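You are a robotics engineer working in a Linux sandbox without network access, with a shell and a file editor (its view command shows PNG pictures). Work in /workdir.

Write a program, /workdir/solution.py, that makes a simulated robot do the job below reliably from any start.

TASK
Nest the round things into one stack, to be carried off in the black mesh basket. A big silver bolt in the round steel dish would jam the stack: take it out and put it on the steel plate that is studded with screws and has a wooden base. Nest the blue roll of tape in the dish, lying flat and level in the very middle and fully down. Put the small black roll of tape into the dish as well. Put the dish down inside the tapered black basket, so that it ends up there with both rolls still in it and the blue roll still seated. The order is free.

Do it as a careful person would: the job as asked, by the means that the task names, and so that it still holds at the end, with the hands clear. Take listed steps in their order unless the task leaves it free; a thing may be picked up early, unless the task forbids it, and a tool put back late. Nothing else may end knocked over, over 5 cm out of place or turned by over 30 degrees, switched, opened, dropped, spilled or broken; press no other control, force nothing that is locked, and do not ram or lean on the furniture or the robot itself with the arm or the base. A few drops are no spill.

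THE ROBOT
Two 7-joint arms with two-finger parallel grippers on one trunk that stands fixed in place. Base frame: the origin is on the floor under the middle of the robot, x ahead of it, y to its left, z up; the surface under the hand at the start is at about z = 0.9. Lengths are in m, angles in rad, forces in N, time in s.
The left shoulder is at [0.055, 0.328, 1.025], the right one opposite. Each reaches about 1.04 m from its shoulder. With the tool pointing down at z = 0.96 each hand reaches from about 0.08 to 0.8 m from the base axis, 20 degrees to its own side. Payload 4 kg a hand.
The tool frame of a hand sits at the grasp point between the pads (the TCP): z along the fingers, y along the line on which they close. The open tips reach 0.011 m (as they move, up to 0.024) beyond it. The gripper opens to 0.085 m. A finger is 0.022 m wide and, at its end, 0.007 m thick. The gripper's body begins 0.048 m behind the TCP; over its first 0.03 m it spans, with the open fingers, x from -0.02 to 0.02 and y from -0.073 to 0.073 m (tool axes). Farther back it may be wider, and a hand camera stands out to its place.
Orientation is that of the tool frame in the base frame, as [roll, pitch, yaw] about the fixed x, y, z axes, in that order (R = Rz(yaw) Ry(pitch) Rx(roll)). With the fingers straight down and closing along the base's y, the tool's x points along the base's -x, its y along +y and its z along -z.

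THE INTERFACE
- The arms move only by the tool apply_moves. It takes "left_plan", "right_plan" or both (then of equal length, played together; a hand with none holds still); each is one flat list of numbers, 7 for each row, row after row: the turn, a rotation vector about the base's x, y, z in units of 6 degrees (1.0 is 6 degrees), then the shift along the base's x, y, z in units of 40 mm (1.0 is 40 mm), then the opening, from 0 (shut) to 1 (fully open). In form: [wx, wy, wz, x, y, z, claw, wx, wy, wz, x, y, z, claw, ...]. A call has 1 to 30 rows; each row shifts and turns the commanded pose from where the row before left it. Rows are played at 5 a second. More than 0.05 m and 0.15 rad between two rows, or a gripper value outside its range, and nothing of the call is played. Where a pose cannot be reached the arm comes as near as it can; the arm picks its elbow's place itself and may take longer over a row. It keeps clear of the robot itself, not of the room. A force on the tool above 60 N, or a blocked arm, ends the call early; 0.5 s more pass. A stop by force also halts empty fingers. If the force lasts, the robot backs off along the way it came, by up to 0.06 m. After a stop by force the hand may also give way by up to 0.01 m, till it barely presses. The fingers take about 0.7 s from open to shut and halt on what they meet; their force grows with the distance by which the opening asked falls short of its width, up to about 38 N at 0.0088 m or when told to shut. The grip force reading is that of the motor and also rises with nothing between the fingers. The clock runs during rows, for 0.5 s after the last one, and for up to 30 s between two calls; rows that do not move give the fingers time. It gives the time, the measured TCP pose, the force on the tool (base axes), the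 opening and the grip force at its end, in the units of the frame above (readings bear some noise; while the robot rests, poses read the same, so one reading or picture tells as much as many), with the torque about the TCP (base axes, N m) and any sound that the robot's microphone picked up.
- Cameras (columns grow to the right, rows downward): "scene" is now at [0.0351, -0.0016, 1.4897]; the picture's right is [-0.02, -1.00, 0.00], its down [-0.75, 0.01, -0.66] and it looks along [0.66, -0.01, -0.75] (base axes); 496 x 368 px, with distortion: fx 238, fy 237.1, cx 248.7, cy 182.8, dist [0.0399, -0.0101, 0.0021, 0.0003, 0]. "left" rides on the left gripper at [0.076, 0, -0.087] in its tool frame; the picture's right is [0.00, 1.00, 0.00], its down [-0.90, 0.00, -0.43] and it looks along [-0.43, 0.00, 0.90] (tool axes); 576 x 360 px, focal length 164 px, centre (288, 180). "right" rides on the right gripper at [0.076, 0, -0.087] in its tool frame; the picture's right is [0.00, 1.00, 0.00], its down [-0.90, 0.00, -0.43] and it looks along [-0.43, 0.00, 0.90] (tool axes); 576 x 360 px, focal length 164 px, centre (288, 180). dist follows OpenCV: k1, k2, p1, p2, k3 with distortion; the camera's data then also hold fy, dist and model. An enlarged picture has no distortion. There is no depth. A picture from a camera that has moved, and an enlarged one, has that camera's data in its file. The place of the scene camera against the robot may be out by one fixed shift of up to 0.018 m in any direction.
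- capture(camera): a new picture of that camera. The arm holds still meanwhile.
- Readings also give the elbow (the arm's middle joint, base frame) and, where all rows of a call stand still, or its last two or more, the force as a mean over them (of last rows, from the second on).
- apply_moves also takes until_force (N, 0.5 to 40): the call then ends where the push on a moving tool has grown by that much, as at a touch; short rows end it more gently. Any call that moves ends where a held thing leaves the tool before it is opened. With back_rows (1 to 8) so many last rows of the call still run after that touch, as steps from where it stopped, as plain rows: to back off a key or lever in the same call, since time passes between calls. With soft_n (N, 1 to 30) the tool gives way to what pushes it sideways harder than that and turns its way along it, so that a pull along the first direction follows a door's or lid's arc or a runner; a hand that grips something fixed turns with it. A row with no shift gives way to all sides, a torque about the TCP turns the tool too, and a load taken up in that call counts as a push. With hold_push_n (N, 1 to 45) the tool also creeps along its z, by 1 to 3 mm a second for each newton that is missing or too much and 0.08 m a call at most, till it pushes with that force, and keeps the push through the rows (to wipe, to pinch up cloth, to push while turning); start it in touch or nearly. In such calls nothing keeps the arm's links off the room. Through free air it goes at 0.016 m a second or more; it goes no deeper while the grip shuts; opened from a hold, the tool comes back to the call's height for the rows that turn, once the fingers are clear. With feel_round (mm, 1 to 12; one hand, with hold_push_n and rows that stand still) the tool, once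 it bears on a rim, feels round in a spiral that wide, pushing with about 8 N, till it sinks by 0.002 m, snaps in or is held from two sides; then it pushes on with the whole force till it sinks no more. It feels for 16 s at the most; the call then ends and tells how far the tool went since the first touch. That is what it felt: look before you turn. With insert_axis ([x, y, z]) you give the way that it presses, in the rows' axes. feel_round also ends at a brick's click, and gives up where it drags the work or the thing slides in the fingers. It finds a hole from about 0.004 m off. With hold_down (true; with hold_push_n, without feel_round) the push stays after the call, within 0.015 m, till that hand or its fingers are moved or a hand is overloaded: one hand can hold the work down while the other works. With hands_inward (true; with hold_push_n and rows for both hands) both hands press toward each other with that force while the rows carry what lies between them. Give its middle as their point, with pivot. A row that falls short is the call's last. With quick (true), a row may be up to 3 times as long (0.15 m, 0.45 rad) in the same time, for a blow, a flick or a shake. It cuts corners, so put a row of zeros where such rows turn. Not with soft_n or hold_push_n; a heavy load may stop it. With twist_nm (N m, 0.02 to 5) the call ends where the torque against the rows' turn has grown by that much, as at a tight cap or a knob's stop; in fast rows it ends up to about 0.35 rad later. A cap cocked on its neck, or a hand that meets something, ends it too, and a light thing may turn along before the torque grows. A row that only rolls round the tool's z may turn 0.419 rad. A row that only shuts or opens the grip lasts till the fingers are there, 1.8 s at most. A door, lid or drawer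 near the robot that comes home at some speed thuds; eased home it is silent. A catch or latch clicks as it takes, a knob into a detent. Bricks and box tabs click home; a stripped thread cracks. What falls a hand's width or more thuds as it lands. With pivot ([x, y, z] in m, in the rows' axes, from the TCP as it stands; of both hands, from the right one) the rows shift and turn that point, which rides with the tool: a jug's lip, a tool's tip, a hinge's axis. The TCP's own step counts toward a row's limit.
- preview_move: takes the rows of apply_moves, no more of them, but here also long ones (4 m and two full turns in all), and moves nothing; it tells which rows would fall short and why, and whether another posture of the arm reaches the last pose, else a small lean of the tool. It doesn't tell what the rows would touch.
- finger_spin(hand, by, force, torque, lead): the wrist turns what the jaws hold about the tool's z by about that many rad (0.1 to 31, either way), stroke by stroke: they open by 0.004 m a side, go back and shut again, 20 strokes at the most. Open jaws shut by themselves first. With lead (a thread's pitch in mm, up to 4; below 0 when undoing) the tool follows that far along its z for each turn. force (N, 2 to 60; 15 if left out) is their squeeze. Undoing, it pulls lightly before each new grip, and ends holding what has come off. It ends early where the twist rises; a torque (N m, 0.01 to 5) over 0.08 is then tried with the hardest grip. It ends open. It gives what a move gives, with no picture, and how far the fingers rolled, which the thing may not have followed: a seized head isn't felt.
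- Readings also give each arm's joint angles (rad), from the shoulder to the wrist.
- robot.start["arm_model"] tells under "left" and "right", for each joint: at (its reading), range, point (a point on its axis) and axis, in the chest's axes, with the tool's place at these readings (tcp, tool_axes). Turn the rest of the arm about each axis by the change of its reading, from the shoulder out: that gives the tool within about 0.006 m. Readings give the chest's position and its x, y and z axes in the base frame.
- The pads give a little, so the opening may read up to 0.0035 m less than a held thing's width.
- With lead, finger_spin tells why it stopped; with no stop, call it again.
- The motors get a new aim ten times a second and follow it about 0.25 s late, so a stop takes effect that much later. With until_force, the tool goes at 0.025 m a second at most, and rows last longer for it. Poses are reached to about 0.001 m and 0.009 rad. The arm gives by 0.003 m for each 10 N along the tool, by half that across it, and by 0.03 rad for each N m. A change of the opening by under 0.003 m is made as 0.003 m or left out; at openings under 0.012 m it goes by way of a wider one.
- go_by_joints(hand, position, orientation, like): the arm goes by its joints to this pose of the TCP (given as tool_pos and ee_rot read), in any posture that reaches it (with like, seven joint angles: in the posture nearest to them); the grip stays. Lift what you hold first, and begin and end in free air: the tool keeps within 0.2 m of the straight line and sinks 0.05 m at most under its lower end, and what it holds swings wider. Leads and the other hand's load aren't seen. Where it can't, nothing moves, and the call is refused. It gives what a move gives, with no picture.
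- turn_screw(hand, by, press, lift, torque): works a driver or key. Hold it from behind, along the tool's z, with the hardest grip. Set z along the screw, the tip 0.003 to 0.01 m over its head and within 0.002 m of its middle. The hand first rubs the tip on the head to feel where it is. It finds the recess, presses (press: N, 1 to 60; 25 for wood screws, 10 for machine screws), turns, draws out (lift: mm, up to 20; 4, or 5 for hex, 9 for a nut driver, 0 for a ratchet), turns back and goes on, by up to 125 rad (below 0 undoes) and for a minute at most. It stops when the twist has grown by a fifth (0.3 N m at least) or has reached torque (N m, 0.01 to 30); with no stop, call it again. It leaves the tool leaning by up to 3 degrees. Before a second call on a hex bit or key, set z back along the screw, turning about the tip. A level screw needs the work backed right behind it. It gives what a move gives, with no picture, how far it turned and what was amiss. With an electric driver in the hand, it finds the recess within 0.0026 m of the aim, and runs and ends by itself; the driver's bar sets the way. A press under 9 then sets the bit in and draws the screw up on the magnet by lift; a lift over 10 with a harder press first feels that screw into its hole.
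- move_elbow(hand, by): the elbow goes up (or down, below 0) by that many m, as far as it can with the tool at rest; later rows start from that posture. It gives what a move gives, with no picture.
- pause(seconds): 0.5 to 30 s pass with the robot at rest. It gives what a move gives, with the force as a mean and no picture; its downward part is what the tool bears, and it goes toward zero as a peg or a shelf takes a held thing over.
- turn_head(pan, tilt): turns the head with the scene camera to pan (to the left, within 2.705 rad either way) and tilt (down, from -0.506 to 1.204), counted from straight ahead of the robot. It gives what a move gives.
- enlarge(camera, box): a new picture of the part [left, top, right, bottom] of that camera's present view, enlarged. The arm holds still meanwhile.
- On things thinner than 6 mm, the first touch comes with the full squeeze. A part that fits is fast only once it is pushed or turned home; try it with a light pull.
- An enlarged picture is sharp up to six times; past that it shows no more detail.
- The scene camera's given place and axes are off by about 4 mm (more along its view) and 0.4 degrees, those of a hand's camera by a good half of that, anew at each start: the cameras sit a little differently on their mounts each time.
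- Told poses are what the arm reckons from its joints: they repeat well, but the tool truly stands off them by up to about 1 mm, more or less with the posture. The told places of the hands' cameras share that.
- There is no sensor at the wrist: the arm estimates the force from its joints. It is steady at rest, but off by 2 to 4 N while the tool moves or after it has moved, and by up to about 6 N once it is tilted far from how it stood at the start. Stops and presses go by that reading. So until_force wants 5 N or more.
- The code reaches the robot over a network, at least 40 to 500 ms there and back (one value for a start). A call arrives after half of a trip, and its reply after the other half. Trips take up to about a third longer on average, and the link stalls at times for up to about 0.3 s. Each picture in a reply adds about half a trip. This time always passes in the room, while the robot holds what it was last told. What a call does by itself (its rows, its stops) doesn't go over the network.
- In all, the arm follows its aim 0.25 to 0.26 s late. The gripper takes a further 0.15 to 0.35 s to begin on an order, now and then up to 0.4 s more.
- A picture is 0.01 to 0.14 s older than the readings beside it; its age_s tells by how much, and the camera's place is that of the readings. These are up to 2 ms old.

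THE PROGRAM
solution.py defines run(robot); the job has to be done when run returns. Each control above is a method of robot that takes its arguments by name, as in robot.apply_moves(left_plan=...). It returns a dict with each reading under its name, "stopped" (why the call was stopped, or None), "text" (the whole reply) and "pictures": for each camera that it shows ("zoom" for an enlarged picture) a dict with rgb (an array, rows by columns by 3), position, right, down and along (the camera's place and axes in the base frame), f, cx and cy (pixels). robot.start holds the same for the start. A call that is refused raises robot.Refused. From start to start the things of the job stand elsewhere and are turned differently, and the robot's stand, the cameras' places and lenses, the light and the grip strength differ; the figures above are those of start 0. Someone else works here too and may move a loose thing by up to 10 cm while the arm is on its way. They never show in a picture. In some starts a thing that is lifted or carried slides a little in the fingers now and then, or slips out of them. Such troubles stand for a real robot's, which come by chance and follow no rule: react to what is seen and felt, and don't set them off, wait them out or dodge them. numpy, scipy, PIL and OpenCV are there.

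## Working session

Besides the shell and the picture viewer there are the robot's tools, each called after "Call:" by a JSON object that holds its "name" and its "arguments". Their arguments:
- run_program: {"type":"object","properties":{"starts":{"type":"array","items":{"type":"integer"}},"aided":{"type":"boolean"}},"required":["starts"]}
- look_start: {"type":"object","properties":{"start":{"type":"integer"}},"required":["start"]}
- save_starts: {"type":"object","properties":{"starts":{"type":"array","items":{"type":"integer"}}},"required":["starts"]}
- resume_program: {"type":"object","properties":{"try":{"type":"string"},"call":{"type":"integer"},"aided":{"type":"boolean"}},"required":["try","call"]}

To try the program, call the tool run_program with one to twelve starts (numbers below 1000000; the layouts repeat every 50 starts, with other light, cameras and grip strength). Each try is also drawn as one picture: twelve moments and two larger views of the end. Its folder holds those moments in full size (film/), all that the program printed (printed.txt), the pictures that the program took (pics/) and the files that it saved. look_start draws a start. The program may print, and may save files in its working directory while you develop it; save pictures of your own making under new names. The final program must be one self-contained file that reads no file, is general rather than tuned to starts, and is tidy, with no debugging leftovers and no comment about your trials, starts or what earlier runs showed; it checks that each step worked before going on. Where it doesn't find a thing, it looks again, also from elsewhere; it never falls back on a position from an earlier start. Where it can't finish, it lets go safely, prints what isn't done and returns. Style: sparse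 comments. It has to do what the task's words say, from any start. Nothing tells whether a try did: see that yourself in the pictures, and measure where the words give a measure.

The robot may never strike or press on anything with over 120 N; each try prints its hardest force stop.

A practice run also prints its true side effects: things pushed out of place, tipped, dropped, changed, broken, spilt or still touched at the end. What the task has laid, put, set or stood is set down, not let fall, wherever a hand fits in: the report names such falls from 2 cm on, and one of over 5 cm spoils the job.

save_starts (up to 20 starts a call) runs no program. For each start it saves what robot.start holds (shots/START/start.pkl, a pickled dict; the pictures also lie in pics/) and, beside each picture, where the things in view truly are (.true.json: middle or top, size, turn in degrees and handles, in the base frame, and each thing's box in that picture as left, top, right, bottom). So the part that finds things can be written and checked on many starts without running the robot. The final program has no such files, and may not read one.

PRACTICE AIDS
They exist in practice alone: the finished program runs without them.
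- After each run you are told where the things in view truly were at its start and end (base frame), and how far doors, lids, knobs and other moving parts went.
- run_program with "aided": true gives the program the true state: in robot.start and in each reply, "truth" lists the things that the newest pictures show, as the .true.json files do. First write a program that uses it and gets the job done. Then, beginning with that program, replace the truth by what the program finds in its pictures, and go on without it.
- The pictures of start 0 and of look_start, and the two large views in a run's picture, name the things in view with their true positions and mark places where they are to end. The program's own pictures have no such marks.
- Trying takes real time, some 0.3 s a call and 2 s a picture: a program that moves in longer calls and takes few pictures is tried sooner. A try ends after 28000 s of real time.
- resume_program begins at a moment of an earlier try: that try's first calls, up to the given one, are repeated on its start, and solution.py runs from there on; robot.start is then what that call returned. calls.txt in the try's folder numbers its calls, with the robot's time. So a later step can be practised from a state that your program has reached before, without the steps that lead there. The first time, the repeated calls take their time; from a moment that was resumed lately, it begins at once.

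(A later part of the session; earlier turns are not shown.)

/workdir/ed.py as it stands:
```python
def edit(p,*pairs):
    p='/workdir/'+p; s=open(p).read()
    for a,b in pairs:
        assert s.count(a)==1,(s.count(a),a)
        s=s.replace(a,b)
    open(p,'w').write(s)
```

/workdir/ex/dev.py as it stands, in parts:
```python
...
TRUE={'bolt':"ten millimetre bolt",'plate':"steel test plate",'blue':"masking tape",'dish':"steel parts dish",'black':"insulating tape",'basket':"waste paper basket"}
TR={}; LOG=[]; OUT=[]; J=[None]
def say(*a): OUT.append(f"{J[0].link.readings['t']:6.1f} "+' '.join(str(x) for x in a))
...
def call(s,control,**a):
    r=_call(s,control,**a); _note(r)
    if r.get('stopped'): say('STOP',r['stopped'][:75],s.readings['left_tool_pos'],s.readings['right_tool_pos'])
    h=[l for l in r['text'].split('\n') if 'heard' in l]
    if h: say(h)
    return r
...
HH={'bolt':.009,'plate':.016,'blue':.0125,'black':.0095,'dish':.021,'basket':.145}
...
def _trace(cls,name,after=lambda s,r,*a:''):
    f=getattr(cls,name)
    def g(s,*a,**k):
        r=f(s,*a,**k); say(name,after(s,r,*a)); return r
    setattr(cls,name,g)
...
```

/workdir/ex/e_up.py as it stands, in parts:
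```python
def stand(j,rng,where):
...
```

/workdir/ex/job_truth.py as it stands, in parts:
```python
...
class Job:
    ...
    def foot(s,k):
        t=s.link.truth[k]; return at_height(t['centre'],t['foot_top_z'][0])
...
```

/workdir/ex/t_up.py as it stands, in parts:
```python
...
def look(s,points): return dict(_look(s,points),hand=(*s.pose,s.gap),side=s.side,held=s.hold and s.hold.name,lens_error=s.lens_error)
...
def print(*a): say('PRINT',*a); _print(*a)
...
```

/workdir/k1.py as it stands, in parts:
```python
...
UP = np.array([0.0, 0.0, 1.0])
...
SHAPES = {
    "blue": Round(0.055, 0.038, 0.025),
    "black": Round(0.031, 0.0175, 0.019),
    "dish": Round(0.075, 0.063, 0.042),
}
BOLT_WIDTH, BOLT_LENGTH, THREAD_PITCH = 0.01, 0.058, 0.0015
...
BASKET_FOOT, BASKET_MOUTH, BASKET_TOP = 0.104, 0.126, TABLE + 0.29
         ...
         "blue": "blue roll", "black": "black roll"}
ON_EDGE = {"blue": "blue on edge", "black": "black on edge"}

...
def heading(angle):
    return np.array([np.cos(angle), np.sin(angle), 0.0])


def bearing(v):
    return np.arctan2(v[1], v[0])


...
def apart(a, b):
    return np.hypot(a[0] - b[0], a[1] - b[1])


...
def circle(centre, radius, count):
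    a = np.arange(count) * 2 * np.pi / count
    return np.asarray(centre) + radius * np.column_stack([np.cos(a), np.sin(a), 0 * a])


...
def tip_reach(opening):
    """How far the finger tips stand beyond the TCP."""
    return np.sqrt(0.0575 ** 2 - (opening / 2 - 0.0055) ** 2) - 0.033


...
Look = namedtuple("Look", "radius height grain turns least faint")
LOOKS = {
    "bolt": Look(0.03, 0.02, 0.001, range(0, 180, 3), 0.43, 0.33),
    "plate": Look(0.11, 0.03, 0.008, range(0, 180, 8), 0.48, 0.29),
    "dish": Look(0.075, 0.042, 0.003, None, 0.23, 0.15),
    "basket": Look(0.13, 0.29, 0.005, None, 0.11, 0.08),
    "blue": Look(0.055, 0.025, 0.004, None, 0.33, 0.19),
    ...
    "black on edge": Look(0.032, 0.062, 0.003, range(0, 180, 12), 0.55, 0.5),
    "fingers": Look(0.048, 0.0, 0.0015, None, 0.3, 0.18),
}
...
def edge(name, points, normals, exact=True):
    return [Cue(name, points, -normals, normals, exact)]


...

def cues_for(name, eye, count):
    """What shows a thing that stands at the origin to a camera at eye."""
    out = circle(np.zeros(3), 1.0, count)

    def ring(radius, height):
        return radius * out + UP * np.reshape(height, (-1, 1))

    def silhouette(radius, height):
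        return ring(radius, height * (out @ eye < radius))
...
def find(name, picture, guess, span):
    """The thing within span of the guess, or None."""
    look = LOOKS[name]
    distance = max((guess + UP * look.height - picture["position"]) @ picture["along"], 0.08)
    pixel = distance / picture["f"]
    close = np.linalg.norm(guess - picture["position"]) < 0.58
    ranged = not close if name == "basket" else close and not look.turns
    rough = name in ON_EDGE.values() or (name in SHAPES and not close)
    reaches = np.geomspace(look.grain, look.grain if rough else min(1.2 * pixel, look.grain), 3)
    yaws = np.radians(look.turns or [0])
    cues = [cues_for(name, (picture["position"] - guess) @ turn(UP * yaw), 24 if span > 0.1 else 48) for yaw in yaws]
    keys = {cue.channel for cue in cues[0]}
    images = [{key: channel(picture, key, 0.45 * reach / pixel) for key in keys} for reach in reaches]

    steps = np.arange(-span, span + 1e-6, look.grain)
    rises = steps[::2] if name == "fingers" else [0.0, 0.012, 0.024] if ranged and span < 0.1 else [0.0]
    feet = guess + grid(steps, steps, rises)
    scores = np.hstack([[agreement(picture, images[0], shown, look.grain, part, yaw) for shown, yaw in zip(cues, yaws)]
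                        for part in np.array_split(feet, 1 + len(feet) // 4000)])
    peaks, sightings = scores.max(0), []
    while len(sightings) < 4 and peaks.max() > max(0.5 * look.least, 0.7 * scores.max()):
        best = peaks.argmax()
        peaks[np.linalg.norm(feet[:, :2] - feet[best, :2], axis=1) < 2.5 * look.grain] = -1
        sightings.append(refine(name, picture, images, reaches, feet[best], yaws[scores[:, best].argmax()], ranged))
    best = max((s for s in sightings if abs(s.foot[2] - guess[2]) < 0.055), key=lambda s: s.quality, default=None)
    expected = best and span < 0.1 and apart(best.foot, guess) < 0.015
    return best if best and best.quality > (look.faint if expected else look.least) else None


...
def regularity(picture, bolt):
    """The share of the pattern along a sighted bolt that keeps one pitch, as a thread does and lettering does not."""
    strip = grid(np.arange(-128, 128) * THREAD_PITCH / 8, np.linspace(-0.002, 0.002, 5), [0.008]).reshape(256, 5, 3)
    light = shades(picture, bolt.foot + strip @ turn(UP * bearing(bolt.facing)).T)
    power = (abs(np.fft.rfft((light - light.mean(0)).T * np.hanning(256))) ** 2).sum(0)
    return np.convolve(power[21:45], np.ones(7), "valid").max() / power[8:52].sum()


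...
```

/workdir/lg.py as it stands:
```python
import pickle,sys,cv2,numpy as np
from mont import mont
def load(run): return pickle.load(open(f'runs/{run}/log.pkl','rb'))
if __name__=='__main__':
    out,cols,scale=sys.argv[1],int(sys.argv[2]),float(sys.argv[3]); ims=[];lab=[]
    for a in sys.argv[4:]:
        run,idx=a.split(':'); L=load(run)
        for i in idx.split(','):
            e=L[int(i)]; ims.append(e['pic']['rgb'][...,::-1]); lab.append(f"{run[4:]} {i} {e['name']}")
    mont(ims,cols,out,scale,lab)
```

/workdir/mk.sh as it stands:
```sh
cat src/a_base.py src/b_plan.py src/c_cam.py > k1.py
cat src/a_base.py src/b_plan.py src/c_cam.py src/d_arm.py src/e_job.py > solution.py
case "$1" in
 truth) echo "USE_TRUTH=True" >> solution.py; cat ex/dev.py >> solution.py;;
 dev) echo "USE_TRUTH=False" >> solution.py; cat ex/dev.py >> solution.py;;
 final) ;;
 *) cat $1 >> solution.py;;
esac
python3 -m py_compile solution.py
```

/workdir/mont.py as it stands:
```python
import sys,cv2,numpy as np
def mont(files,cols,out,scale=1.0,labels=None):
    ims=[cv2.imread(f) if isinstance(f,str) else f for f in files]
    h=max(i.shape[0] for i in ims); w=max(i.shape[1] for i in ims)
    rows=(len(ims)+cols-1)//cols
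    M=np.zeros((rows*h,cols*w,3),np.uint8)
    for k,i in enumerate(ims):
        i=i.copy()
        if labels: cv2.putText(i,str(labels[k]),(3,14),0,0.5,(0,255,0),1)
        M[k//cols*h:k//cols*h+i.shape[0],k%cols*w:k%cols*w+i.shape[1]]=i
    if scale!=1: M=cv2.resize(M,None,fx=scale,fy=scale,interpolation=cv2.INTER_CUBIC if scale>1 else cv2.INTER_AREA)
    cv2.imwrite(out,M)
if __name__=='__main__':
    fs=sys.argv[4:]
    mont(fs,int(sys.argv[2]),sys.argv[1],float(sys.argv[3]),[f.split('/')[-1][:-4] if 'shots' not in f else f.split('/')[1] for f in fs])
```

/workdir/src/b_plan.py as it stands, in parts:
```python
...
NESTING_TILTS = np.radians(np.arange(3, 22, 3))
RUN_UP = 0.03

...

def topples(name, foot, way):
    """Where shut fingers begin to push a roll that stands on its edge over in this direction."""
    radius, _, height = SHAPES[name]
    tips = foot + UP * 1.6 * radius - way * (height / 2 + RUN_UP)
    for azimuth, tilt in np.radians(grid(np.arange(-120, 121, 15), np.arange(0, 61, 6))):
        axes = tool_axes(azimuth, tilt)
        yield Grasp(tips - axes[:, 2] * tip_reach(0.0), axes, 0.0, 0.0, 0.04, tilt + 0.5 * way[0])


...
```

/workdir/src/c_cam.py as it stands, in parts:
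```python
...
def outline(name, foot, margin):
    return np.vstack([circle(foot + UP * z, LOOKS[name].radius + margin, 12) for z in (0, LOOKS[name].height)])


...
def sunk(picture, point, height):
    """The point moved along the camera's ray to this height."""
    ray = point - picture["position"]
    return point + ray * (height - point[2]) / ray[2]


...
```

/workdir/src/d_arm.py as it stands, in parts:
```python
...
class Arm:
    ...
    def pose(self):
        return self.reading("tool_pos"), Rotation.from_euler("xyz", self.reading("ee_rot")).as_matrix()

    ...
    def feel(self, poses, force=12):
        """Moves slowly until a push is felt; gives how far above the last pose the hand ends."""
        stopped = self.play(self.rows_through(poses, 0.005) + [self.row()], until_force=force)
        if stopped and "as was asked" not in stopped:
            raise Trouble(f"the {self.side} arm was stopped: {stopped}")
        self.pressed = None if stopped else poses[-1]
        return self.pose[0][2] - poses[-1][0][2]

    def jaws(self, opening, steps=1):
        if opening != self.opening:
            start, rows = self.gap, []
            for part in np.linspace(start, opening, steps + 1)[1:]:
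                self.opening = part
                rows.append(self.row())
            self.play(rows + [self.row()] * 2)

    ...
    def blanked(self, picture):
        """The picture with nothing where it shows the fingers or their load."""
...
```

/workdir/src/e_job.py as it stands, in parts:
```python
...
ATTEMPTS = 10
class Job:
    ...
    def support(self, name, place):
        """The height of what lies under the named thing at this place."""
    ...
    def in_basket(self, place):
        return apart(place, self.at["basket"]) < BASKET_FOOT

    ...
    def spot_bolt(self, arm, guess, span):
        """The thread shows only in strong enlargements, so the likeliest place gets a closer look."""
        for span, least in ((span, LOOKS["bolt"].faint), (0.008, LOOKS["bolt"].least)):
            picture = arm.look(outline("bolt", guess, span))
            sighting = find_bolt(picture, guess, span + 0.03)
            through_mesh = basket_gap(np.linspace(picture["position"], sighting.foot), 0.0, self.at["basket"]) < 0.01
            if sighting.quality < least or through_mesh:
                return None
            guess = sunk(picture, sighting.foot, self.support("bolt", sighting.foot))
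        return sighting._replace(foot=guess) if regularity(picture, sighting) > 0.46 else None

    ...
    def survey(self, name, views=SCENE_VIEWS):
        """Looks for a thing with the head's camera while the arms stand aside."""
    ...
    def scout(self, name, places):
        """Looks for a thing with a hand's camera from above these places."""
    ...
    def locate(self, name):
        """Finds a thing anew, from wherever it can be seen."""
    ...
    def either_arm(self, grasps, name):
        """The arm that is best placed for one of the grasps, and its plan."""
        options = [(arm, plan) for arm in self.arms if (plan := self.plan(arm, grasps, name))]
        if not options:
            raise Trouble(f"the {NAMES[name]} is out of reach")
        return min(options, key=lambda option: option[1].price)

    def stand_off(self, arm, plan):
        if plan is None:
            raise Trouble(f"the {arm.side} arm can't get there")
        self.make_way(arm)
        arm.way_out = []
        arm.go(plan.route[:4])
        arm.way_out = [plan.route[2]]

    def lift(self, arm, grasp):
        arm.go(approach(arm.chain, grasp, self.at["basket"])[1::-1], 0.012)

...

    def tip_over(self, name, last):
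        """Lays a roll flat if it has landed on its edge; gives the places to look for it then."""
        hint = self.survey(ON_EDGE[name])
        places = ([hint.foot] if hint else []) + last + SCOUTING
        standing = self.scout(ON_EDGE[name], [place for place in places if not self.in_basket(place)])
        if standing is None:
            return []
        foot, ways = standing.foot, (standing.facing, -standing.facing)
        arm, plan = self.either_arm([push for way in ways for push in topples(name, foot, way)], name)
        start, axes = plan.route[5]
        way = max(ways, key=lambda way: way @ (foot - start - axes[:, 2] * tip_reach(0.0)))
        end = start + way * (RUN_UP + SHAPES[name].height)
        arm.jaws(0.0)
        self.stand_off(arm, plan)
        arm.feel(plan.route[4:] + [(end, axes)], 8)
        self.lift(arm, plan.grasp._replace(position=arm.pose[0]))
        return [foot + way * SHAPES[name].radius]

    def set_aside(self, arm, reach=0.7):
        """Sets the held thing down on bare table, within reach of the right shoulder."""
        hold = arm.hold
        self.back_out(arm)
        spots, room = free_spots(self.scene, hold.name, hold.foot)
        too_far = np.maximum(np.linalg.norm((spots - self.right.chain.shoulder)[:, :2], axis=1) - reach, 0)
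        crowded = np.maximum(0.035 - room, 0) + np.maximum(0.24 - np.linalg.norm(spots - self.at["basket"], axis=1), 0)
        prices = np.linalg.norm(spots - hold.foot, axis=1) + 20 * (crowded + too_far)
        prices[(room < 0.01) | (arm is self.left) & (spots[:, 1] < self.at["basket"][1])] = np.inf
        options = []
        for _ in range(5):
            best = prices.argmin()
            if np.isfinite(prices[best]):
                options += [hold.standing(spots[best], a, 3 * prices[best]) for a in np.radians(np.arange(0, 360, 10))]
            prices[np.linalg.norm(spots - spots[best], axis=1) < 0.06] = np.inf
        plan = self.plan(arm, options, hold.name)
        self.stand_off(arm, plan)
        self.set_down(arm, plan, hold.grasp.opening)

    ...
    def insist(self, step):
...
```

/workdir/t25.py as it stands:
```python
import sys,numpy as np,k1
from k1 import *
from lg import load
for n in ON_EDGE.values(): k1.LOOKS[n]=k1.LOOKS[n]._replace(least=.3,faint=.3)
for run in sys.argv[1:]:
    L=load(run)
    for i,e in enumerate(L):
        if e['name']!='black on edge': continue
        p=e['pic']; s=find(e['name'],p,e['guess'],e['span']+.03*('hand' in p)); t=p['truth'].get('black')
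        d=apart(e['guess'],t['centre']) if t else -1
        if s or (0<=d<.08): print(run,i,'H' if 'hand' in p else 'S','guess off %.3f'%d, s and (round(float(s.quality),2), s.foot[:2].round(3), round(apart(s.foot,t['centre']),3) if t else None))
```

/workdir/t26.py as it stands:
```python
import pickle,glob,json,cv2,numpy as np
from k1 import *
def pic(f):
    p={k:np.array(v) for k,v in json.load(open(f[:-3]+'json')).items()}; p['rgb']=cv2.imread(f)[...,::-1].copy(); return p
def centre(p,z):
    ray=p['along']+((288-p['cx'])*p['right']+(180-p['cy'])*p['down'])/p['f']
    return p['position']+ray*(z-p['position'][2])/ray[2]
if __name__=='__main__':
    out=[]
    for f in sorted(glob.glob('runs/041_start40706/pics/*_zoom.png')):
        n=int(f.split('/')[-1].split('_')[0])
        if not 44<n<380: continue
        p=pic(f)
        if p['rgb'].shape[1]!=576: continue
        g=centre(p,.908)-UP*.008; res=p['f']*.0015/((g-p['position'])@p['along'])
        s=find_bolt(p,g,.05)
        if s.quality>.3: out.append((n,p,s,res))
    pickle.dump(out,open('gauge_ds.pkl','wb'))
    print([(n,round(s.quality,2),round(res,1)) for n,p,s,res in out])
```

View /workdir/v/a.png

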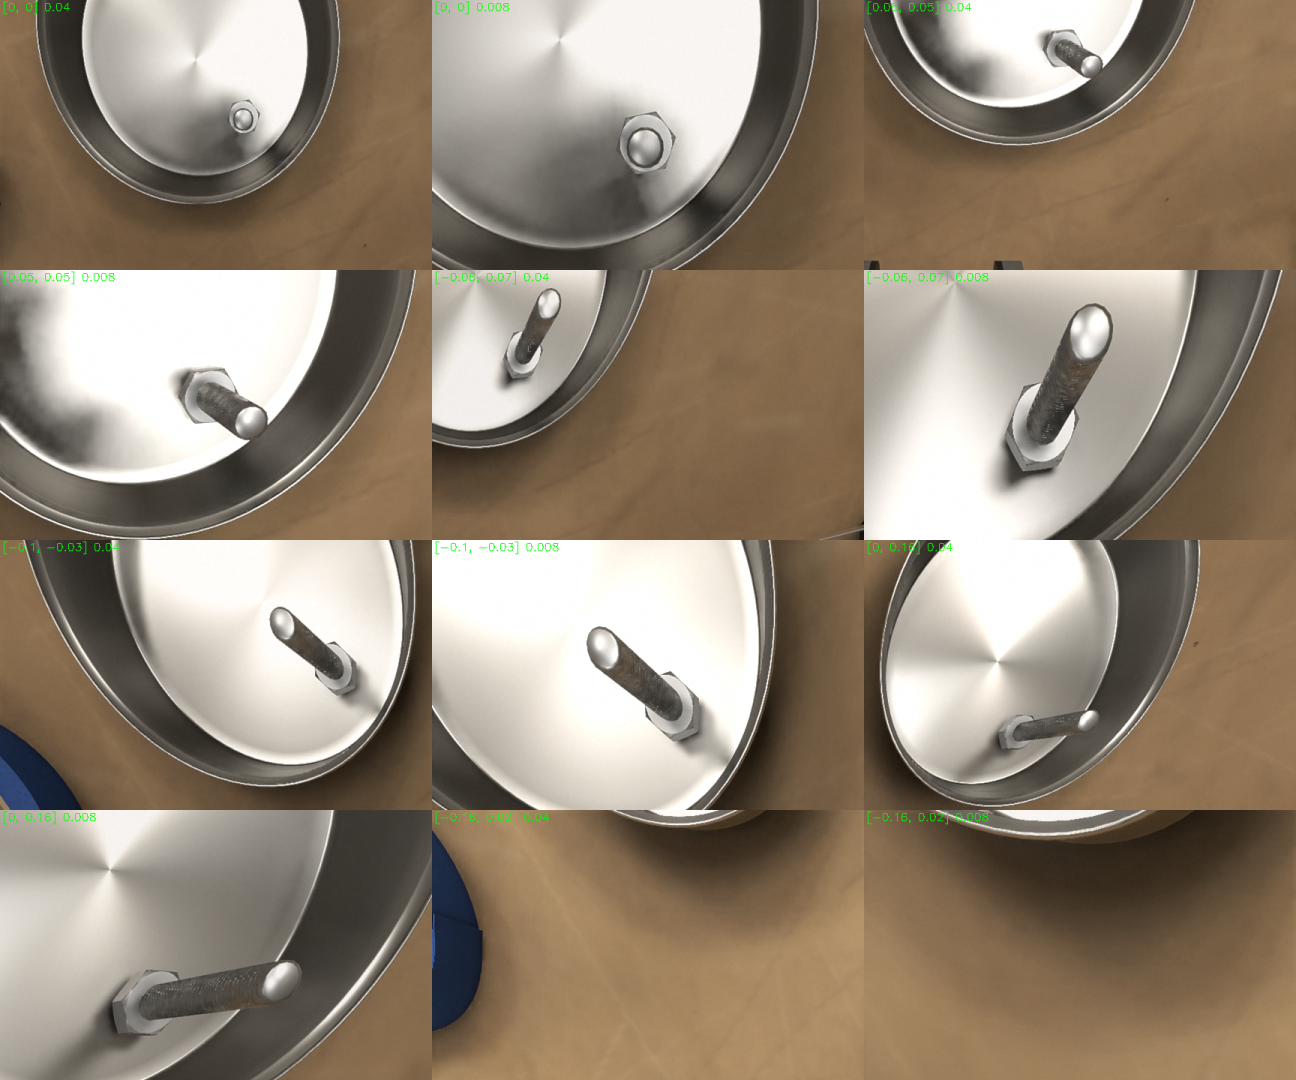

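Call:
{"name": "run_program", "arguments": {"starts": [1023,2048], "aided": true}}

```text
start 1023: the program ran to its end; ended at 551 s after 271 calls; force stops 0; side effects: none; picture: runs/043_start1023/film.png
truly, at the start (base frame, m): ten millimetre bolt middle [0.63, 0.09, 0.923], turned 90.0 degrees; steel test plate middle [0.236, 0.201, 0.916], turned 34.0 degrees; masking tape middle [0.72, 0.307, 0.912], turned -179.0 degrees; steel parts dish middle [0.63, 0.09, 0.921], turned 90.0 degrees; insulating tape middle [0.863, -0.064, 0.909], turned 100.0 degrees; waste paper basket middle [0.63, -0.2, 1.045], turned 90.0 degrees; gauge spindle middle [0.34, 0.409, 0.937], turned to 0.0 degrees (shut 0.0, open 122.0); red peak hand middle [0.334, 0.402, 0.932], turned to 0.0 degrees (shut 0.0, open 124.0); torque gauge middle [0.34, 0.41, 0.915], turned 90.0 degrees; purple case lid middle [0.333, -0.278, 0.909], turned to 190.6 degrees (shut 0.0, open 191.0); big hex bolt middle [0.271, 0.256, 0.928], turned 34.0 degrees; shaft clip middle [0.298, -0.206, 0.925], slid to -0.0 (shut 0.0, open 0.002); hex socket screw middle [0.289, 0.203, 0.928], turned 34.0 degrees; extension bar middle [0.273, -0.195, 0.932], turned -90.0 degrees; back cover screw middle [0.272, -0.502, 0.941], turned 90.0 degrees; ribbed cross-head bit middle [0.38, -0.161, 0.925], turned 90.0 degrees
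truly, at the end (base frame, m): ten millimetre bolt middle [0.27, 0.218, 0.939], turned -142.0 degrees; steel test plate middle [0.236, 0.201, 0.916], turned 34.0 degrees; masking tape middle [0.72, 0.307, 0.912], turned -179.0 degrees; steel parts dish middle [0.63, 0.09, 0.921], turned 90.0 degrees; insulating tape middle [0.863, -0.064, 0.909], turned 100.0 degrees; waste paper basket middle [0.63, -0.2, 1.045], turned 90.0 degrees; front cover screw middle [0.328, -0.598, 0.941], turned 90.0 degrees; box cover plate middle [0.3, -0.55, 0.941], turned 90.0 degrees; die-cast box middle [0.3, -0.55, 0.92], turned 90.0 degrees; gauge spindle middle [0.34, 0.409, 0.937], turned to 0.0 degrees (shut 0.0, open 122.0); torque gauge middle [0.34, 0.41, 0.915], turned 90.0 degrees; ten millimetre nut middle [0.55, 0.515, 0.904], turned 90.0 degrees; ten millimetre washer middle [0.58, 0.565, 0.901], turned 115.0 degrees; ratchet screwdriver middle [0.173, -0.369, 0.916], turned -3.0 degrees; purple case lid middle [0.333, -0.278, 0.909], turned to 190.6 degrees (shut 0.0, open 191.0); yellow rag middle [0.47, -0.81, 0.903], its own corners [[0.615, -0.915, 0.902], [0.58, -0.678, 0.904], [0.327, -0.707, 0.901], [0.359, -0.951, 0.903]], 95% lying open
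truly, parts that move: gauge spindle turns from 0 (shut) to 122 (open) degrees: 0 at the start, 0 to 0 on the way, 0 at the end; red peak hand turns from 0 (shut) to 124 (open) degrees: 0 at the start, 0 to 0 on the way, 0 at the end; purple case lid turns from 0 (shut) to 191 (open) degrees: 190.6 at the start, 190.6 to 190.6 on the way, 190.6 at the end; shaft clip slides from 0 (shut) to 2 (open) mm: -0 at the start, -0 to -0 on the way, -0 at the end; bar clip slides from 0 (shut) to 2 (open) mm: -0 at the start, -0 to -0 on the way, -0 at the end; clear bit cover turns from 0 (shut) to 200 (open) degrees: 200 at the start, 200 to 200 on the way, 200 at the end; ratchet collar turns from -24 (shut) to 24 (open) degrees: -0 at the start, -0 to -0 on the way, -0 at the end
Setback: the left arm fell short of its aim
Not done: the dish is not in the basket
Not done: the blue roll is not seated in the middle of the dish
Not done: the black roll is not in the dish

start 2048: the program ran to its end; ended at 435 s after 245 calls; force stops 0; side effects: none; picture: runs/043_start2048/film.png
truly, at the start (base frame, m): ten millimetre bolt middle [0.63, 0.09, 0.923], turned 90.0 degrees; steel test plate middle [0.28, 0.207, 0.916], turned 95.0 degrees; masking tape middle [0.811, 0.36, 0.912], turned -144.0 degrees; steel parts dish middle [0.63, 0.09, 0.921], turned 90.0 degrees; insulating tape middle [0.775, 0.18, 0.909], turned 120.0 degrees; waste paper basket middle [0.632, -0.276, 1.045], turned 164.0 degrees; gauge spindle middle [0.34, 0.409, 0.937], turned to 0.0 degrees (shut 0.0, open 122.0); red peak hand middle [0.334, 0.402, 0.932], turned to 0.0 degrees (shut 0.0, open 124.0); hex socket screw middle [0.304, 0.254, 0.928], turned 95.0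 degrees; torque gauge middle [0.34, 0.41, 0.915], turned 90.0 degrees; purple case lid middle [0.333, -0.278, 0.909], turned to 190.6 degrees (shut 0.0, open 191.0); star screw middle [0.306, 0.225, 0.928], turned 95.0 degrees; big hex bolt middle [0.248, 0.264, 0.928], turned 95.0 degrees; slotted screw middle [0.309, 0.195, 0.928], turned 95.0 degrees; extension bar middle [0.273, -0.195, 0.932], turned -90.0 degrees; middle hex bolt middle [0.254, 0.205, 0.928], turned 95.0 degrees
truly, at the end (base frame, m): ten millimetre bolt middle [0.632, 0.085, 0.92], turned 86.0 degrees; steel test plate middle [0.28, 0.207, 0.916], turned 95.0 degrees; masking tape middle [0.811, 0.36, 0.912], turned -144.0 degrees; steel parts dish middle [0.631, 0.091, 0.921], turned 89.0 degrees; insulating tape middle [0.775, 0.18, 0.909], turned 120.0 degrees; waste paper basket middle [0.632, -0.276, 1.045], turned 164.0 degrees; front cover screw middle [0.328, -0.598, 0.941], turned 90.0 degrees; box cover plate middle [0.3, -0.55, 0.941], turned 90.0 degrees; die-cast box middle [0.3, -0.55, 0.92], turned 90.0 degrees; gauge spindle middle [0.34, 0.409, 0.937], turned to 0.0 degrees (shut 0.0, open 122.0); red peak hand middle [0.334, 0.402, 0.932], turned to 0.0 degrees (shut 0.0, open 124.0); torque gauge middle [0.34, 0.41, 0.915], turned 90.0 degrees; ten millimetre nut middle [0.55, 0.515, 0.904], turned 90.0 degrees; ten millimetre washer middle [0.58, 0.565, 0.901], turned 115.0 degrees; ratchet screwdriver middle [0.173, -0.369, 0.916], turned -3.0 degrees; purple case lid middle [0.333, -0.278, 0.909], turned to 190.6 degrees (shut 0.0, open 191.0)
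truly, parts that move: gauge spindle turns from 0 (shut) to 122 (open) degrees: 0 at the start, 0 to 0 on the way, 0 at the end; red peak hand turns from 0 (shut) to 124 (open) degrees: 0 at the start, 0 to 0 on the way, 0 at the end; purple case lid turns from 0 (shut) to 191 (open) degrees: 190.6 at the start, 190.6 to 190.6 on the way, 190.6 at the end; clear bit cover turns from 0 (shut) to 200 (open) degrees: 200 at the start, 200 to 200 on the way, 200 at the end; ratchet collar turns from -24 (shut) to 24 (open) degrees: -0 at the start, -0 to -0 on the way, -0 at the end
Setback: the left arm was stopped: stopped in row 10 (left hand): the held thing left the tool; the commanded pose is now the measured one
Setback: the left arm was stopped: stopped in row 10 (left hand): the held thing left the tool; the commanded pose is now the measured one
Setback: the left arm was stopped: stopped in row 13 (left hand): the held thing left the tool; the commanded pose is now the measured one
Setback: the left arm was stopped: stopped in row 7 (left hand): the held thing left the tool; the commanded pose is now the measured one
Setback: the left arm was stopped: stopped in row 5 (left hand): the held thing left the tool; the commanded pose is now the measured one
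Setback: the left arm was stopped: stopped in row 6 (left hand): the held thing left the tool; the commanded pose is now the measured one
Not done: the bolt is not on the steel plate
Not done: the dish is not in the basket
Not done: the blue roll is not seated in the middle of the dish
Not done: the black roll is not in the dish
  52.9 STOP stopped in row 10 (left hand): the held thing left the tool; the commanded  [0.6309, 0.1265, 1.0283] [0.366, -0.5464, 1.1203]
 121.1 STOP stopped in row 10 (left hand): the held thing left the tool; the commanded  [0.633, 0.1165, 1.028] [0.366, -0.5464, 1.1203]
 281.5 STOP stopped in row 13 (left hand): the held thing left the tool; the commanded  [0.638, 0.0829, 1.0359] [0.366, -0.5464, 1.1203]
 314.8 STOP stopped in row 7 (left hand): the held thing left the tool; the commanded p [0.6667, 0.1053, 0.9923] [0.366, -0.5465, 1.1203]
 360.5 STOP stopped in row 5 (left hand): the held thing left the tool; the commanded p [0.6336, 0.0844, 1.0355] [0.3661, -0.5464, 1.1203]
 423.4 STOP stopped in row 6 (left hand): the held thing left the tool; the commanded p [0.6372, 0.1019, 0.9852] [0.366, -0.5464, 1.1203]
```

```bash
cd /workdir; grep "STOOD\|AFTER\|PRINT Set" runs/043*/trace.txt | cut -c6-160; grep -A8 "STOP.*left the tool" runs/043_start2048/trace.txt | grep "find.*bolt" | cut -c1-130; python3 - <<'E'
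from lg import load
from mont import mont
L=[e for r in ('043_start1023','043_start2048') for e in load(r) if e['name']=='up' and e['span']<.01]
print(len(L))
mont([e['pic']['rgb'][...,::-1] for e in L],6,'v/a.png',.42,[f"{i} {e['off']}" for i,e in enumerate(L)])
E
```

```text
043_start1023/trace.txt:  79.8 STOOD dish [0.643, 0.076, 0.942] -177.0 94
043_start1023/trace.txt: 127.3 AFTER [0.627, 0.11, 0.92] 120.0 119 [0.643 0.076 0.914] [-0.6831  0.7303  0.    ]
043_start1023/trace.txt: 210.4 STOOD dish [0.623, 0.089, 0.942] 77.0 94
043_start1023/trace.txt: 255.7 AFTER [0.66, 0.09, 0.92] 5.0 119 [0.623 0.089 0.914] [ 0.9958 -0.0917  0.    ]
043_start1023/trace.txt: 344.6 STOOD table [0.491, 0.066, 0.928] 19.0 94
043_start1023/trace.txt: 388.4 AFTER [0.471, 0.029, 0.908] -117.0 60 [0.491 0.066 0.9  ] [ 0.001 -1.     0.   ]
043_start1023/trace.txt: 485.6 STOOD plate [0.301, 0.243, 0.958] 54.0 94
043_start1023/trace.txt: 518.7 PRINT Setback: the left arm fell short of its aim
043_start1023/trace.txt: 538.3 AFTER [0.27, 0.218, 0.939] -142.0 0 [0.301 0.243 0.926] [-0.8039 -0.5948  0.    ]
043_start2048/trace.txt:  52.9 PRINT Setback: the left arm was stopped: stopped in row 10 (left hand): the held thing left the tool; the commanded pose is 
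043_start2048/trace.txt: 121.1 PRINT Setback: the left arm was stopped: stopped in row 10 (left hand): the held thing left the tool; the commanded pose is 
043_start2048/trace.txt: 204.7 STOOD dish [0.631, 0.086, 0.942] 56.0 94
043_start2048/trace.txt: 248.0 AFTER [0.653, 0.079, 0.92] -14.0 119 [0.631 0.086 0.914] [ 0.9999 -0.0156  0.    ]
043_start2048/trace.txt: 281.5 PRINT Setback: the left arm was stopped: stopped in row 13 (left hand): the held thing left the tool; the commanded pose is 
043_start2048/trace.txt: 314.8 PRINT Setback: the left arm was stopped: stopped in row 7 (left hand): the held thing left the tool; the commanded pose is n
043_start2048/trace.txt: 360.5 PRINT Setback: the left arm was stopped: stopped in row 5 (left hand): the held thing left the tool; the commanded pose is n
043_start2048/trace.txt: 423.4 PRINT Setback: the left arm was stopped: stopped in row 6 (left hand): the held thing left the tool; the commanded pose is n
  69.4 find 20 bolt [0.6611 0.1098 0.914 ] 0.63 | err [ 1. -5.  1.] -5
  69.4 find 21 bolt [0.6611 0.1098 0.914 ] 0.65 | err [ 1. -5.  1.] -5
  75.3 find 22 bolt [0.6603 0.1117 0.914 ] 0.68 | err [ 0. -3.  1.] -2
  75.3 find 23 bolt [0.6606 0.1139 0.914 ] 0.69 | err [ 1. -1.  1.] -2
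  78.4 find 24 bolt [0.6611 0.1098 0.914 ] 0.7 | err [ 1. -5.  1.] -2
 137.1 find 34 bolt [0.6738 0.1143 0.914 ] 0.68 | err [2. 3. 3.] -5
 137.1 find 35 bolt [0.6738 0.1143 0.914 ] 0.72 | err [2. 3. 3.] -2
 142.5 find 36 bolt [0.6731 0.1162 0.914 ] 0.72 | err [1. 5. 3.] -5
 142.5 find 37 bolt [0.6734 0.1153 0.914 ] 0.73 | err [1. 4. 3.] -5
 145.7 find 38 bolt [0.6731 0.1162 0.914 ] 0.73 | err [1. 5. 3.] -5
 296.1 find 68 bolt [0.6666 0.1046 0.914 ] 0.7 | err [4. 3. 1.] -3
 296.1 find 69 bolt [0.6666 0.1046 0.914 ] 0.72 | err [4. 3. 1.] -3
 303.1 find 70 bolt [0.6678 0.1053 0.914 ] 0.73 | err [5. 3. 1.] -6
 303.1 find 71 bolt [0.6676 0.1043 0.914 ] 0.73 | err [5. 2. 1.] -3
 307.8 find 72 bolt [0.6668 0.1055 0.914 ] 0.73 | err [4. 4. 1.] -3
 331.3 find 76 bolt [0.6669 0.1031 0.914 ] 0.65 | err [1. 2. 0.] -1
 331.3 find 77 bolt [0.6684 0.1047 0.914 ] 0.69 | err [2. 4. 0.] -1
 338.8 find 78 bolt [0.6693 0.1045 0.914 ] 0.72 | err [3. 4. 0.] 2
 338.8 find 79 bolt [0.6693 0.1045 0.914 ] 0.72 | err [3. 4. 0.] 2
 341.9 find 80 bolt [0.6305 0.0852 0.914 ] 0.59 | err [3. 7. 0.] 1
 374.7 find 88 bolt [0.6024 0.1236 0.914 ] 0.52 | err [6. 2. 3.] -3
 374.7 find 89 bolt [0.5994 0.1209 0.914 ] 0.58 | err [ 3. -1.  3.] -6
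 374.7 find 90 bolt [0.601  0.1273 0.9   ] 0.53 | err [  5.   5. -11.] -3
 374.7 find 91 bolt [0.6016 0.1222 0.914 ] 0.59 | err [6. 0. 3.] -6
 381.3 find 92 bolt [0.5995 0.1215 0.914 ] 0.69 | err [ 3. -0.  3.] -3
29
```

View /workdir/v/a.png

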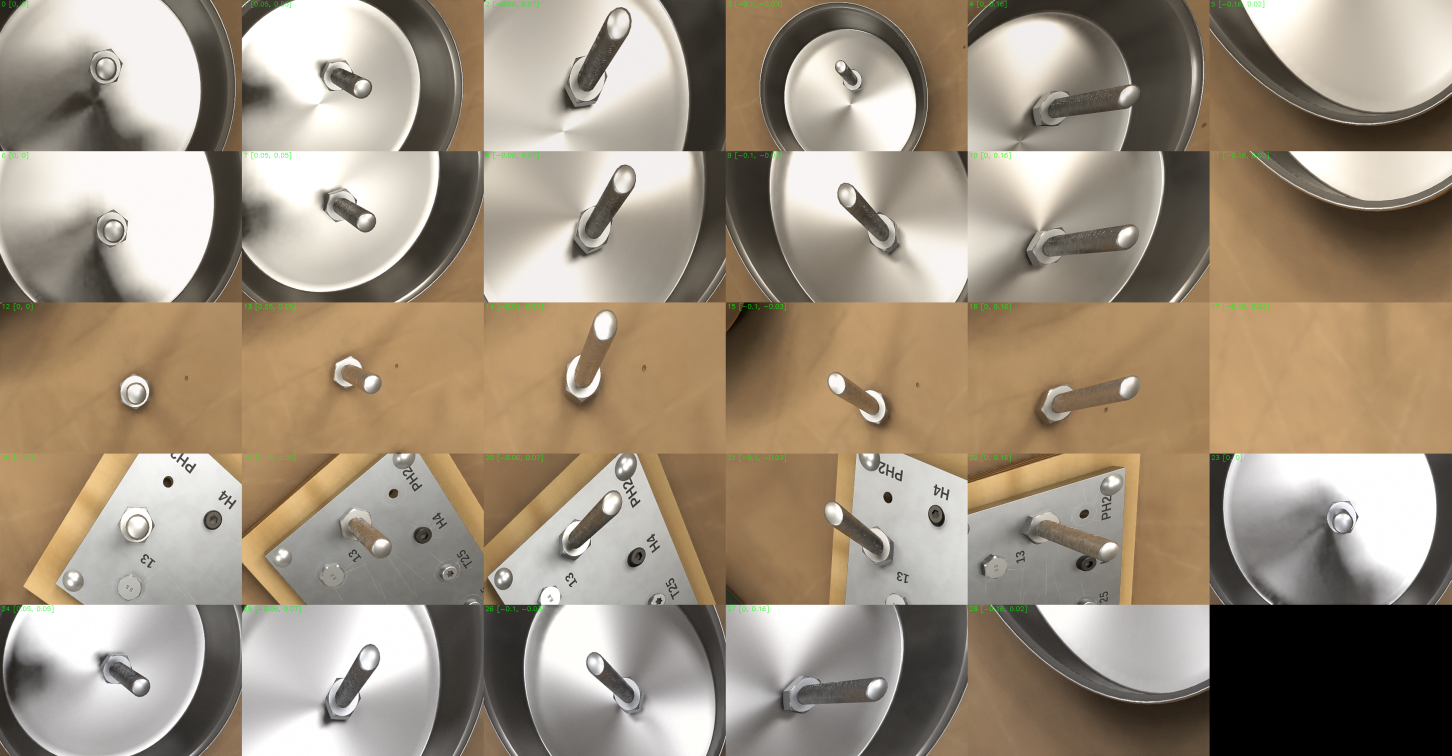

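```bash
cd /workdir; cat > p2.py <<'E'
from ed import edit
edit('src/a_base.py',
('''ON_EDGE = {"blue": "blue on edge", "black": "black on edge"}''','''UPRIGHT = {"blue": "blue on edge", "black": "black on edge", "bolt": "bolt on its head"}'''))
for f in ('c_cam','e_job'):
    s=open(f'src/{f}.py').read().replace('ON_EDGE','UPRIGHT'); open(f'src/{f}.py','w').write(s)
edit('src/c_cam.py',
('''    "fingers": Look(''','''    "bolt on its head": Look(0.01, BOLT_LENGTH, 0.0012, None, 0.4, 0.4),
    "fingers": Look('''),
('''def cues_for(name, eye, count):''','''def headstand_cues(eye, count):
    """A bolt that stands on its head: the bright tip, and the dark shank on the light ring of the head."""
    out = circle(np.zeros(3), 1.0, count)
    near = np.array([heading(bearing(eye) + a) for a in np.linspace(-1.7, 1.7, count)])
    flanks = np.outer(np.resize([-1, 1], count), np.cross(UP, heading(bearing(eye))))
    shank = flanks * BOLT_WIDTH / 2 + np.outer(np.linspace(0.007, 0.055, count), UP)
    return (edge("light", 0.0035 * out + UP * 0.056, -out) + edge("light", shank, flanks)
            + edge("light", 0.005 * near + UP * 0.0064, near) + edge("light", 0.0088 * near + UP * 0.0064, -near))


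def cues_for(name, eye, count):'''),
('''    if name in UPRIGHT.values():
        return edge_on''','''    if name == UPRIGHT["bolt"]:
        return headstand_cues(eye, count)
    if name in UPRIGHT.values():
        return edge_on'''),
('''    ranged = not close if name == "basket" else close and not look.turns
    rough = name in UPRIGHT.values() or (name in SHAPES and not close)
''','''    upright = name in UPRIGHT.values()
    ranged = not close if name == "basket" else close and not (look.turns or upright)
    rough = upright or (name in SHAPES and not close)
'''),
('power[21:45]','power[23:45]'),('power[8:52]','power[5:52]'))
edit('src/e_job.py',('> 0.46 else','> 0.43 else'))
E
python3 p2.py; sed -i 's/ON_EDGE/UPRIGHT/g' ex/e_edge.py t24.py t25.py; sh mk.sh final
cat > t29.py <<'E'
import pickle,glob,os,numpy as np,k1,time,sys
from k1 import *
from lg import load
from t26 import pic,centre
N=UPRIGHT['bolt']; k1.LOOKS[N]=k1.LOOKS[N]._replace(least=.1,faint=.1)
if not os.path.exists('up_ds.pkl'):
    P=[e for r in ('042_start6','043_start1023','043_start2048') for e in load(r) if e['name']=='up' and e['off'][0]>-.15]
    G=[]
    for f in sorted(glob.glob('runs/041_start40706/pics/*_zoom.png')):
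        n=int(f.split('/')[-1].split('_')[0]); p=pic(f)
        if 44<n<184 and p['rgb'].shape[1]==576 and p['f']>400: G.append((f'g{n}',p,centre(p,.9)))
    D=pickle.load(open('bolt_ds.pkl','rb')); rng=np.random.default_rng(0)
    for run,v in D.items():
        if int(run[:3])>41: continue
        for e in v:
            if abs(e['span']-.04)<.001 and rng.uniform()<.12: G.append((f"{run}:{e['i']}",e['pic'],e['guess']))
    pickle.dump((P,G),open('up_ds.pkl','wb'))
P,G=pickle.load(open('up_ds.pkl','rb'))
def obl(p,f): return np.degrees(np.arctan2(apart(p['position'],f),p['position'][2]-f[2]))
if __name__=='__main__':
    t0=time.time(); R=[]
    for i,e in enumerate(P):
        s=find(N,e['pic'],e['guess'],e['span']+.015)
        R.append(f"{i}:{obl(e['pic'],e['foot']):.0f}d {s.quality:.2f}{'' if apart(s.foot,e['foot'])<.005 else '!'}" if s else f'{i}:-')
    print(' | '.join(R),(time.time()-t0)/len(P))
    F=[]
    for k,p,g in G:
        s=find(N,p,g,.055)
        if s: F.append((round(float(s.quality),2),k,round(obl(p,s.foot)),s.foot.round(3).tolist()))
    print(len(G)); [print(f) for f in sorted(F)[::-1][:14]]
E
python3 t29.py
```

```text
0:2d 0.30! | 1:2d 0.24 | 2:15d 0.49 | 3:15d 0.49 | 4:18d 0.73 | 5:18d 0.73 | 6:21d 0.58 | 7:21d 0.61 | 8:31d 0.64 | 9:31d 0.64 | 10:1d 0.28 | 11:1d 0.25 | 12:15d 0.58 | 13:15d 0.62 | 14:19d 0.69 | 15:19d 0.69 | 16:14d 0.74 | 17:14d 0.74 | 18:32d 0.67 | 19:32d 0.66 | 20:1d 0.38 | 21:1d 0.36 | 22:16d 0.54 | 23:16d 0.59 | 24:19d 0.71 | 25:19d 0.72 | 26:21d 0.71 | 27:21d 0.72 | 28:32d 0.66 | 29:32d 0.67 | 30:1d 0.52 | 31:1d 0.45 | 32:15d 0.65 | 33:15d 0.64 | 34:18d 0.75 | 35:18d 0.73 | 36:20d 0.75 | 37:20d 0.75 | 38:31d 0.69 | 39:31d 0.68 | 40:1d 0.24! | 41:1d 0.26 | 42:17d 0.57 | 43:17d 0.50 | 44:20d 0.76 | 45:20d 0.76 | 46:22d 0.74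 | 47:22d 0.73 | 48:33d 0.60 | 49:33d 0.54 | 50:3d 0.47 | 51:3d 0.45 | 52:16d 0.61 | 53:16d 0.63 | 54:17d 0.71 | 55:17d 0.72 | 56:20d 0.72 | 57:20d 0.73 | 58:31d 0.70 | 59:31d 0.69 0.03140307267506917
297
(0.72, 'g49', 13, [0.602, 0.118, 0.9])
(0.56, 'g56', 10, [0.598, 0.118, 0.9])
(0.5, 'g96', 9, [0.598, 0.117, 0.9])
(0.49, 'g90', 9, [0.598, 0.118, 0.9])
(0.42, '037_start14:170', 7, [0.616, 0.116, 0.914])
(0.41, 'g108', 30, [0.551, 0.515, 0.9])
(0.41, '035_start23:739', 31, [0.55, 0.515, 0.9])
(0.41, '035_start23:443', 30, [0.55, 0.514, 0.9])
(0.41, '035_start23:1472', 30, [0.55, 0.515, 0.9])
(0.4, '035_start40:29', 8, [0.583, 0.1, 0.914])
(0.39, '020_start13:61', 4, [0.372, 0.112, 0.93])
(0.38, '035_start23:859', 27, [0.326, 0.212, 0.918])
(0.38, '035_start23:1347', 29, [0.83, -0.462, 0.9])
(0.38, '035_start23:122', 27, [0.326, 0.213, 0.918])
```

```bash
cd /workdir; cat > p3.py <<'E'
from ed import edit
edit('src/c_cam.py',('BOLT_LENGTH, 0.0012, None, 0.4, 0.4)','BOLT_LENGTH, 0.0012, None, 0.5, 0.5)'))
edit('src/b_plan.py',
('RUN_UP = 0.03','RUN_UP, FOLLOW_THROUGH = 0.043, 0.013'),
('''def topples(name, foot, way):
    """Where shut fingers begin to push a roll that stands on its edge over in this direction."""
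    radius, _, height = SHAPES[name]
    tips = foot + UP * 1.6 * radius - way * (height / 2 + RUN_UP)
''','''def topples(foot, height, way):
    """Where shut fingers begin to push an upright thing over in this direction."""
    tips = foot + UP * 0.8 * height - way * RUN_UP
'''))
s=open('src/e_job.py').read()
a=s.index('    def tip_over('); b=s.index('    def set_aside(')
s=s[:a]+'''    def tip_over(self, name, places):
        """Lays a thing flat if it has landed upright near these places; gives where to look for it then."""
        hint = name != "bolt" and self.survey(UPRIGHT[name])
        places = ([hint.foot] if hint else []) + places
        places += [place for centre in places for place in circle(centre, 0.1, 3)] + SCOUTING * (name != "bolt")
        standing = self.scout(UPRIGHT[name], [place for place in places if not self.in_basket(place)])
        if standing is None:
            return []
        foot, height = standing.foot, LOOKS[UPRIGHT[name]].height
        ways = circle(np.zeros(3), 1.0, 8) if name == "bolt" else (standing.facing, -standing.facing)
        ways = [way for way in ways if self.support(name, foot + way * 0.065) == self.support(name, foot)] or ways
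        arm, plan = self.either_arm([push for way in ways for push in topples(foot, height, way)], name)
        start, axes = plan.route[5]
        way = max(ways, key=lambda way: way @ (foot - start - axes[:, 2] * tip_reach(0.0)))
        arm.jaws(0.0)
        self.stand_off(arm, plan)
        arm.feel(plan.route[4:] + [(start + way * (RUN_UP + FOLLOW_THROUGH), axes)], 8)
        self.lift(arm, plan.grasp._replace(position=arm.pose[0]))
        return [foot + way * height / 2]

'''+s[b:]
open('src/e_job.py','w').write(s)
edit('src/e_job.py',
('''        picture, on_edge = arm.look(outline(name, guess, span)), name in UPRIGHT.values()
        sighting = find(name, arm.blanked(picture) if on_edge or name == "basket" else picture, guess, span + 0.03)
        return None if sighting and on_edge and apart(sighting.foot, self.at["basket"]) < BASKET_MOUTH else sighting
''','''        picture, upright = arm.look(outline(name, guess, span)), name in UPRIGHT.values()
        sighting = find(name, arm.blanked(picture) if upright or name == "basket" else picture, guess, span + 0.03)
        if sighting and upright:
            foot = sunk(picture, sighting.foot, self.support(name, sighting.foot))
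            return sighting._replace(foot=foot) if apart(foot, self.at["basket"]) > BASKET_MOUTH else None
        return sighting
'''))
E
python3 p3.py
cat > ex/e_up2.py <<'E'
HH[UPRIGHT['bolt']]=.028; TRUE[UPRIGHT['bolt']]=TRUE['bolt']
_trace(Job,'tip_over',lambda s,r,*a:f'{r}')
SCOUTING=SCOUTING[:2]
def work(j):
    j.insist(j.get_ready); j.locate('plate'); j.locate('dish'); rng=np.random.default_rng(int(j.at['plate'][0]*1e5)+1)
    for where in ('dish','table','dish','plate'):
        if j.insist(lambda: stand(j,rng,where)):
            j.insist(lambda: j.locate('bolt')); j.link.call('capture',camera='left'); t=TR['bolt']; say('AFTER',j.at['bolt'],t['centre'],t['tilt'])
    j.insist(j.move_bolt)
Job.work=work; ATTEMPTS=4
E
sh mk.sh dev; grep -n "self.support" src/e_job.py | wc -l
# resume harness: carry on from the upright bolt of the failed try
cat > ex/e_res.py <<'E'
HH[UPRIGHT['bolt']]=.028; TRUE[UPRIGHT['bolt']]=TRUE['bolt']
_trace(Job,'tip_over',lambda s,r,*a:f'{r}')
E
(echo "USE_TRUTH=False"; cat ex/dev.py ex/e_res.py) > ex/t_res.py; sh mk.sh ex/t_res.py
```

```text
7
```

Call:
{"name": "run_program", "arguments": {"starts": [40706], "aided": true}}

```text
start 40706: the program ran to its end; ended at 393 s after 195 calls; force stops 0; side effects: none; picture: runs/044_start40706/film.png
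truly, at the start (base frame, m): ten millimetre bolt middle [0.63, 0.09, 0.923], turned 90.0 degrees; steel test plate middle [0.272, 0.132, 0.916], turned 176.0 degrees; masking tape middle [0.651, 0.292, 0.912], turned -43.0 degrees; steel parts dish middle [0.63, 0.09, 0.921], turned 90.0 degrees; insulating tape middle [0.816, -0.076, 0.909], turned -106.0 degrees; waste paper basket middle [0.637, -0.283, 1.045], turned -79.0 degrees; gauge spindle middle [0.34, 0.409, 0.937], turned to 0.0 degrees (shut 0.0, open 122.0); red peak hand middle [0.334, 0.402, 0.932], turned to 0.0 degrees (shut 0.0, open 124.0); torque gauge middle [0.34, 0.41, 0.915], turned 90.0 degrees; purple case lid middle [0.333, -0.278, 0.909], turned to 190.6 degrees (shut 0.0, open 191.0); extension bar middle [0.273, -0.195, 0.932], turned -90.0 degrees; cross-head screw middle [0.349, 0.155, 0.928], turned 176.0 degrees; back cover screw middle [0.272, -0.502, 0.941], turned 90.0 degrees; ribbed cross-head bit middle [0.38, -0.161, 0.925], turned 90.0 degrees; ribbed cross-head screw middle [0.319, 0.157, 0.928], turned 176.0 degrees; screwdriver set case middle [0.335, -0.176, 0.919], turned 90.0 degrees
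truly, at the end (base frame, m): ten millimetre bolt middle [0.277, 0.131, 0.939], turned 175.0 degrees; steel test plate middle [0.272, 0.132, 0.916], turned 176.0 degrees; masking tape middle [0.627, -0.377, 0.93], turned -48.0 degrees; steel parts dish middle [0.626, -0.377, 0.925], turned -85.0 degrees; insulating tape middle [0.627, -0.377, 0.927], turned -128.0 degrees; waste paper basket middle [0.633, -0.378, 1.045], turned -80.0 degrees; front cover screw middle [0.328, -0.598, 0.941], turned 90.0 degrees; box cover plate middle [0.3, -0.55, 0.941], turned 90.0 degrees; die-cast box middle [0.3, -0.55, 0.92], turned 90.0 degrees; gauge spindle middle [0.34, 0.409, 0.937], turned to 0.0 degrees (shut 0.0, open 122.0); red peak hand middle [0.334, 0.402, 0.932], turned to 0.0 degrees (shut 0.0, open 124.0); sheared bolt head middle [0.47, 0.515, 0.905], turned 105.0 degrees; torque gauge middle [0.34, 0.41, 0.915], turned 90.0 degrees; ten millimetre nut middle [0.55, 0.515, 0.904], turned 90.0 degrees; ten millimetre washer middle [0.58, 0.565, 0.901], turned 115.0 degrees; ratchet screwdriver middle [0.173, -0.369, 0.916], turned -3.0 degrees
truly, parts that move: gauge spindle turns from 0 (shut) to 122 (open) degrees: 0 at the start, 0 to 0 on the way, 0 at the end; red peak hand turns from 0 (shut) to 124 (open) degrees: 0 at the start, 0 to 0 on the way, 0 at the end; purple case lid turns from 0 (shut) to 191 (open) degrees: 190.6 at the start, 190.6 to 190.6 on the way, 190.6 at the end; clear bit cover turns from 0 (shut) to 200 (open) degrees: 200 at the start, 200 to 200 on the way, 200 at the end
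Setback: the right arm was stopped: stopped in row 17 (right hand): the held thing left the tool; the commanded pose is now the measured one
Done.
 104.8 STOP stopped in row 17 (right hand): the held thing left the tool; the commanded [0.3651, 0.5459, 1.1199] [0.6043, -0.1461, 1.355]
```

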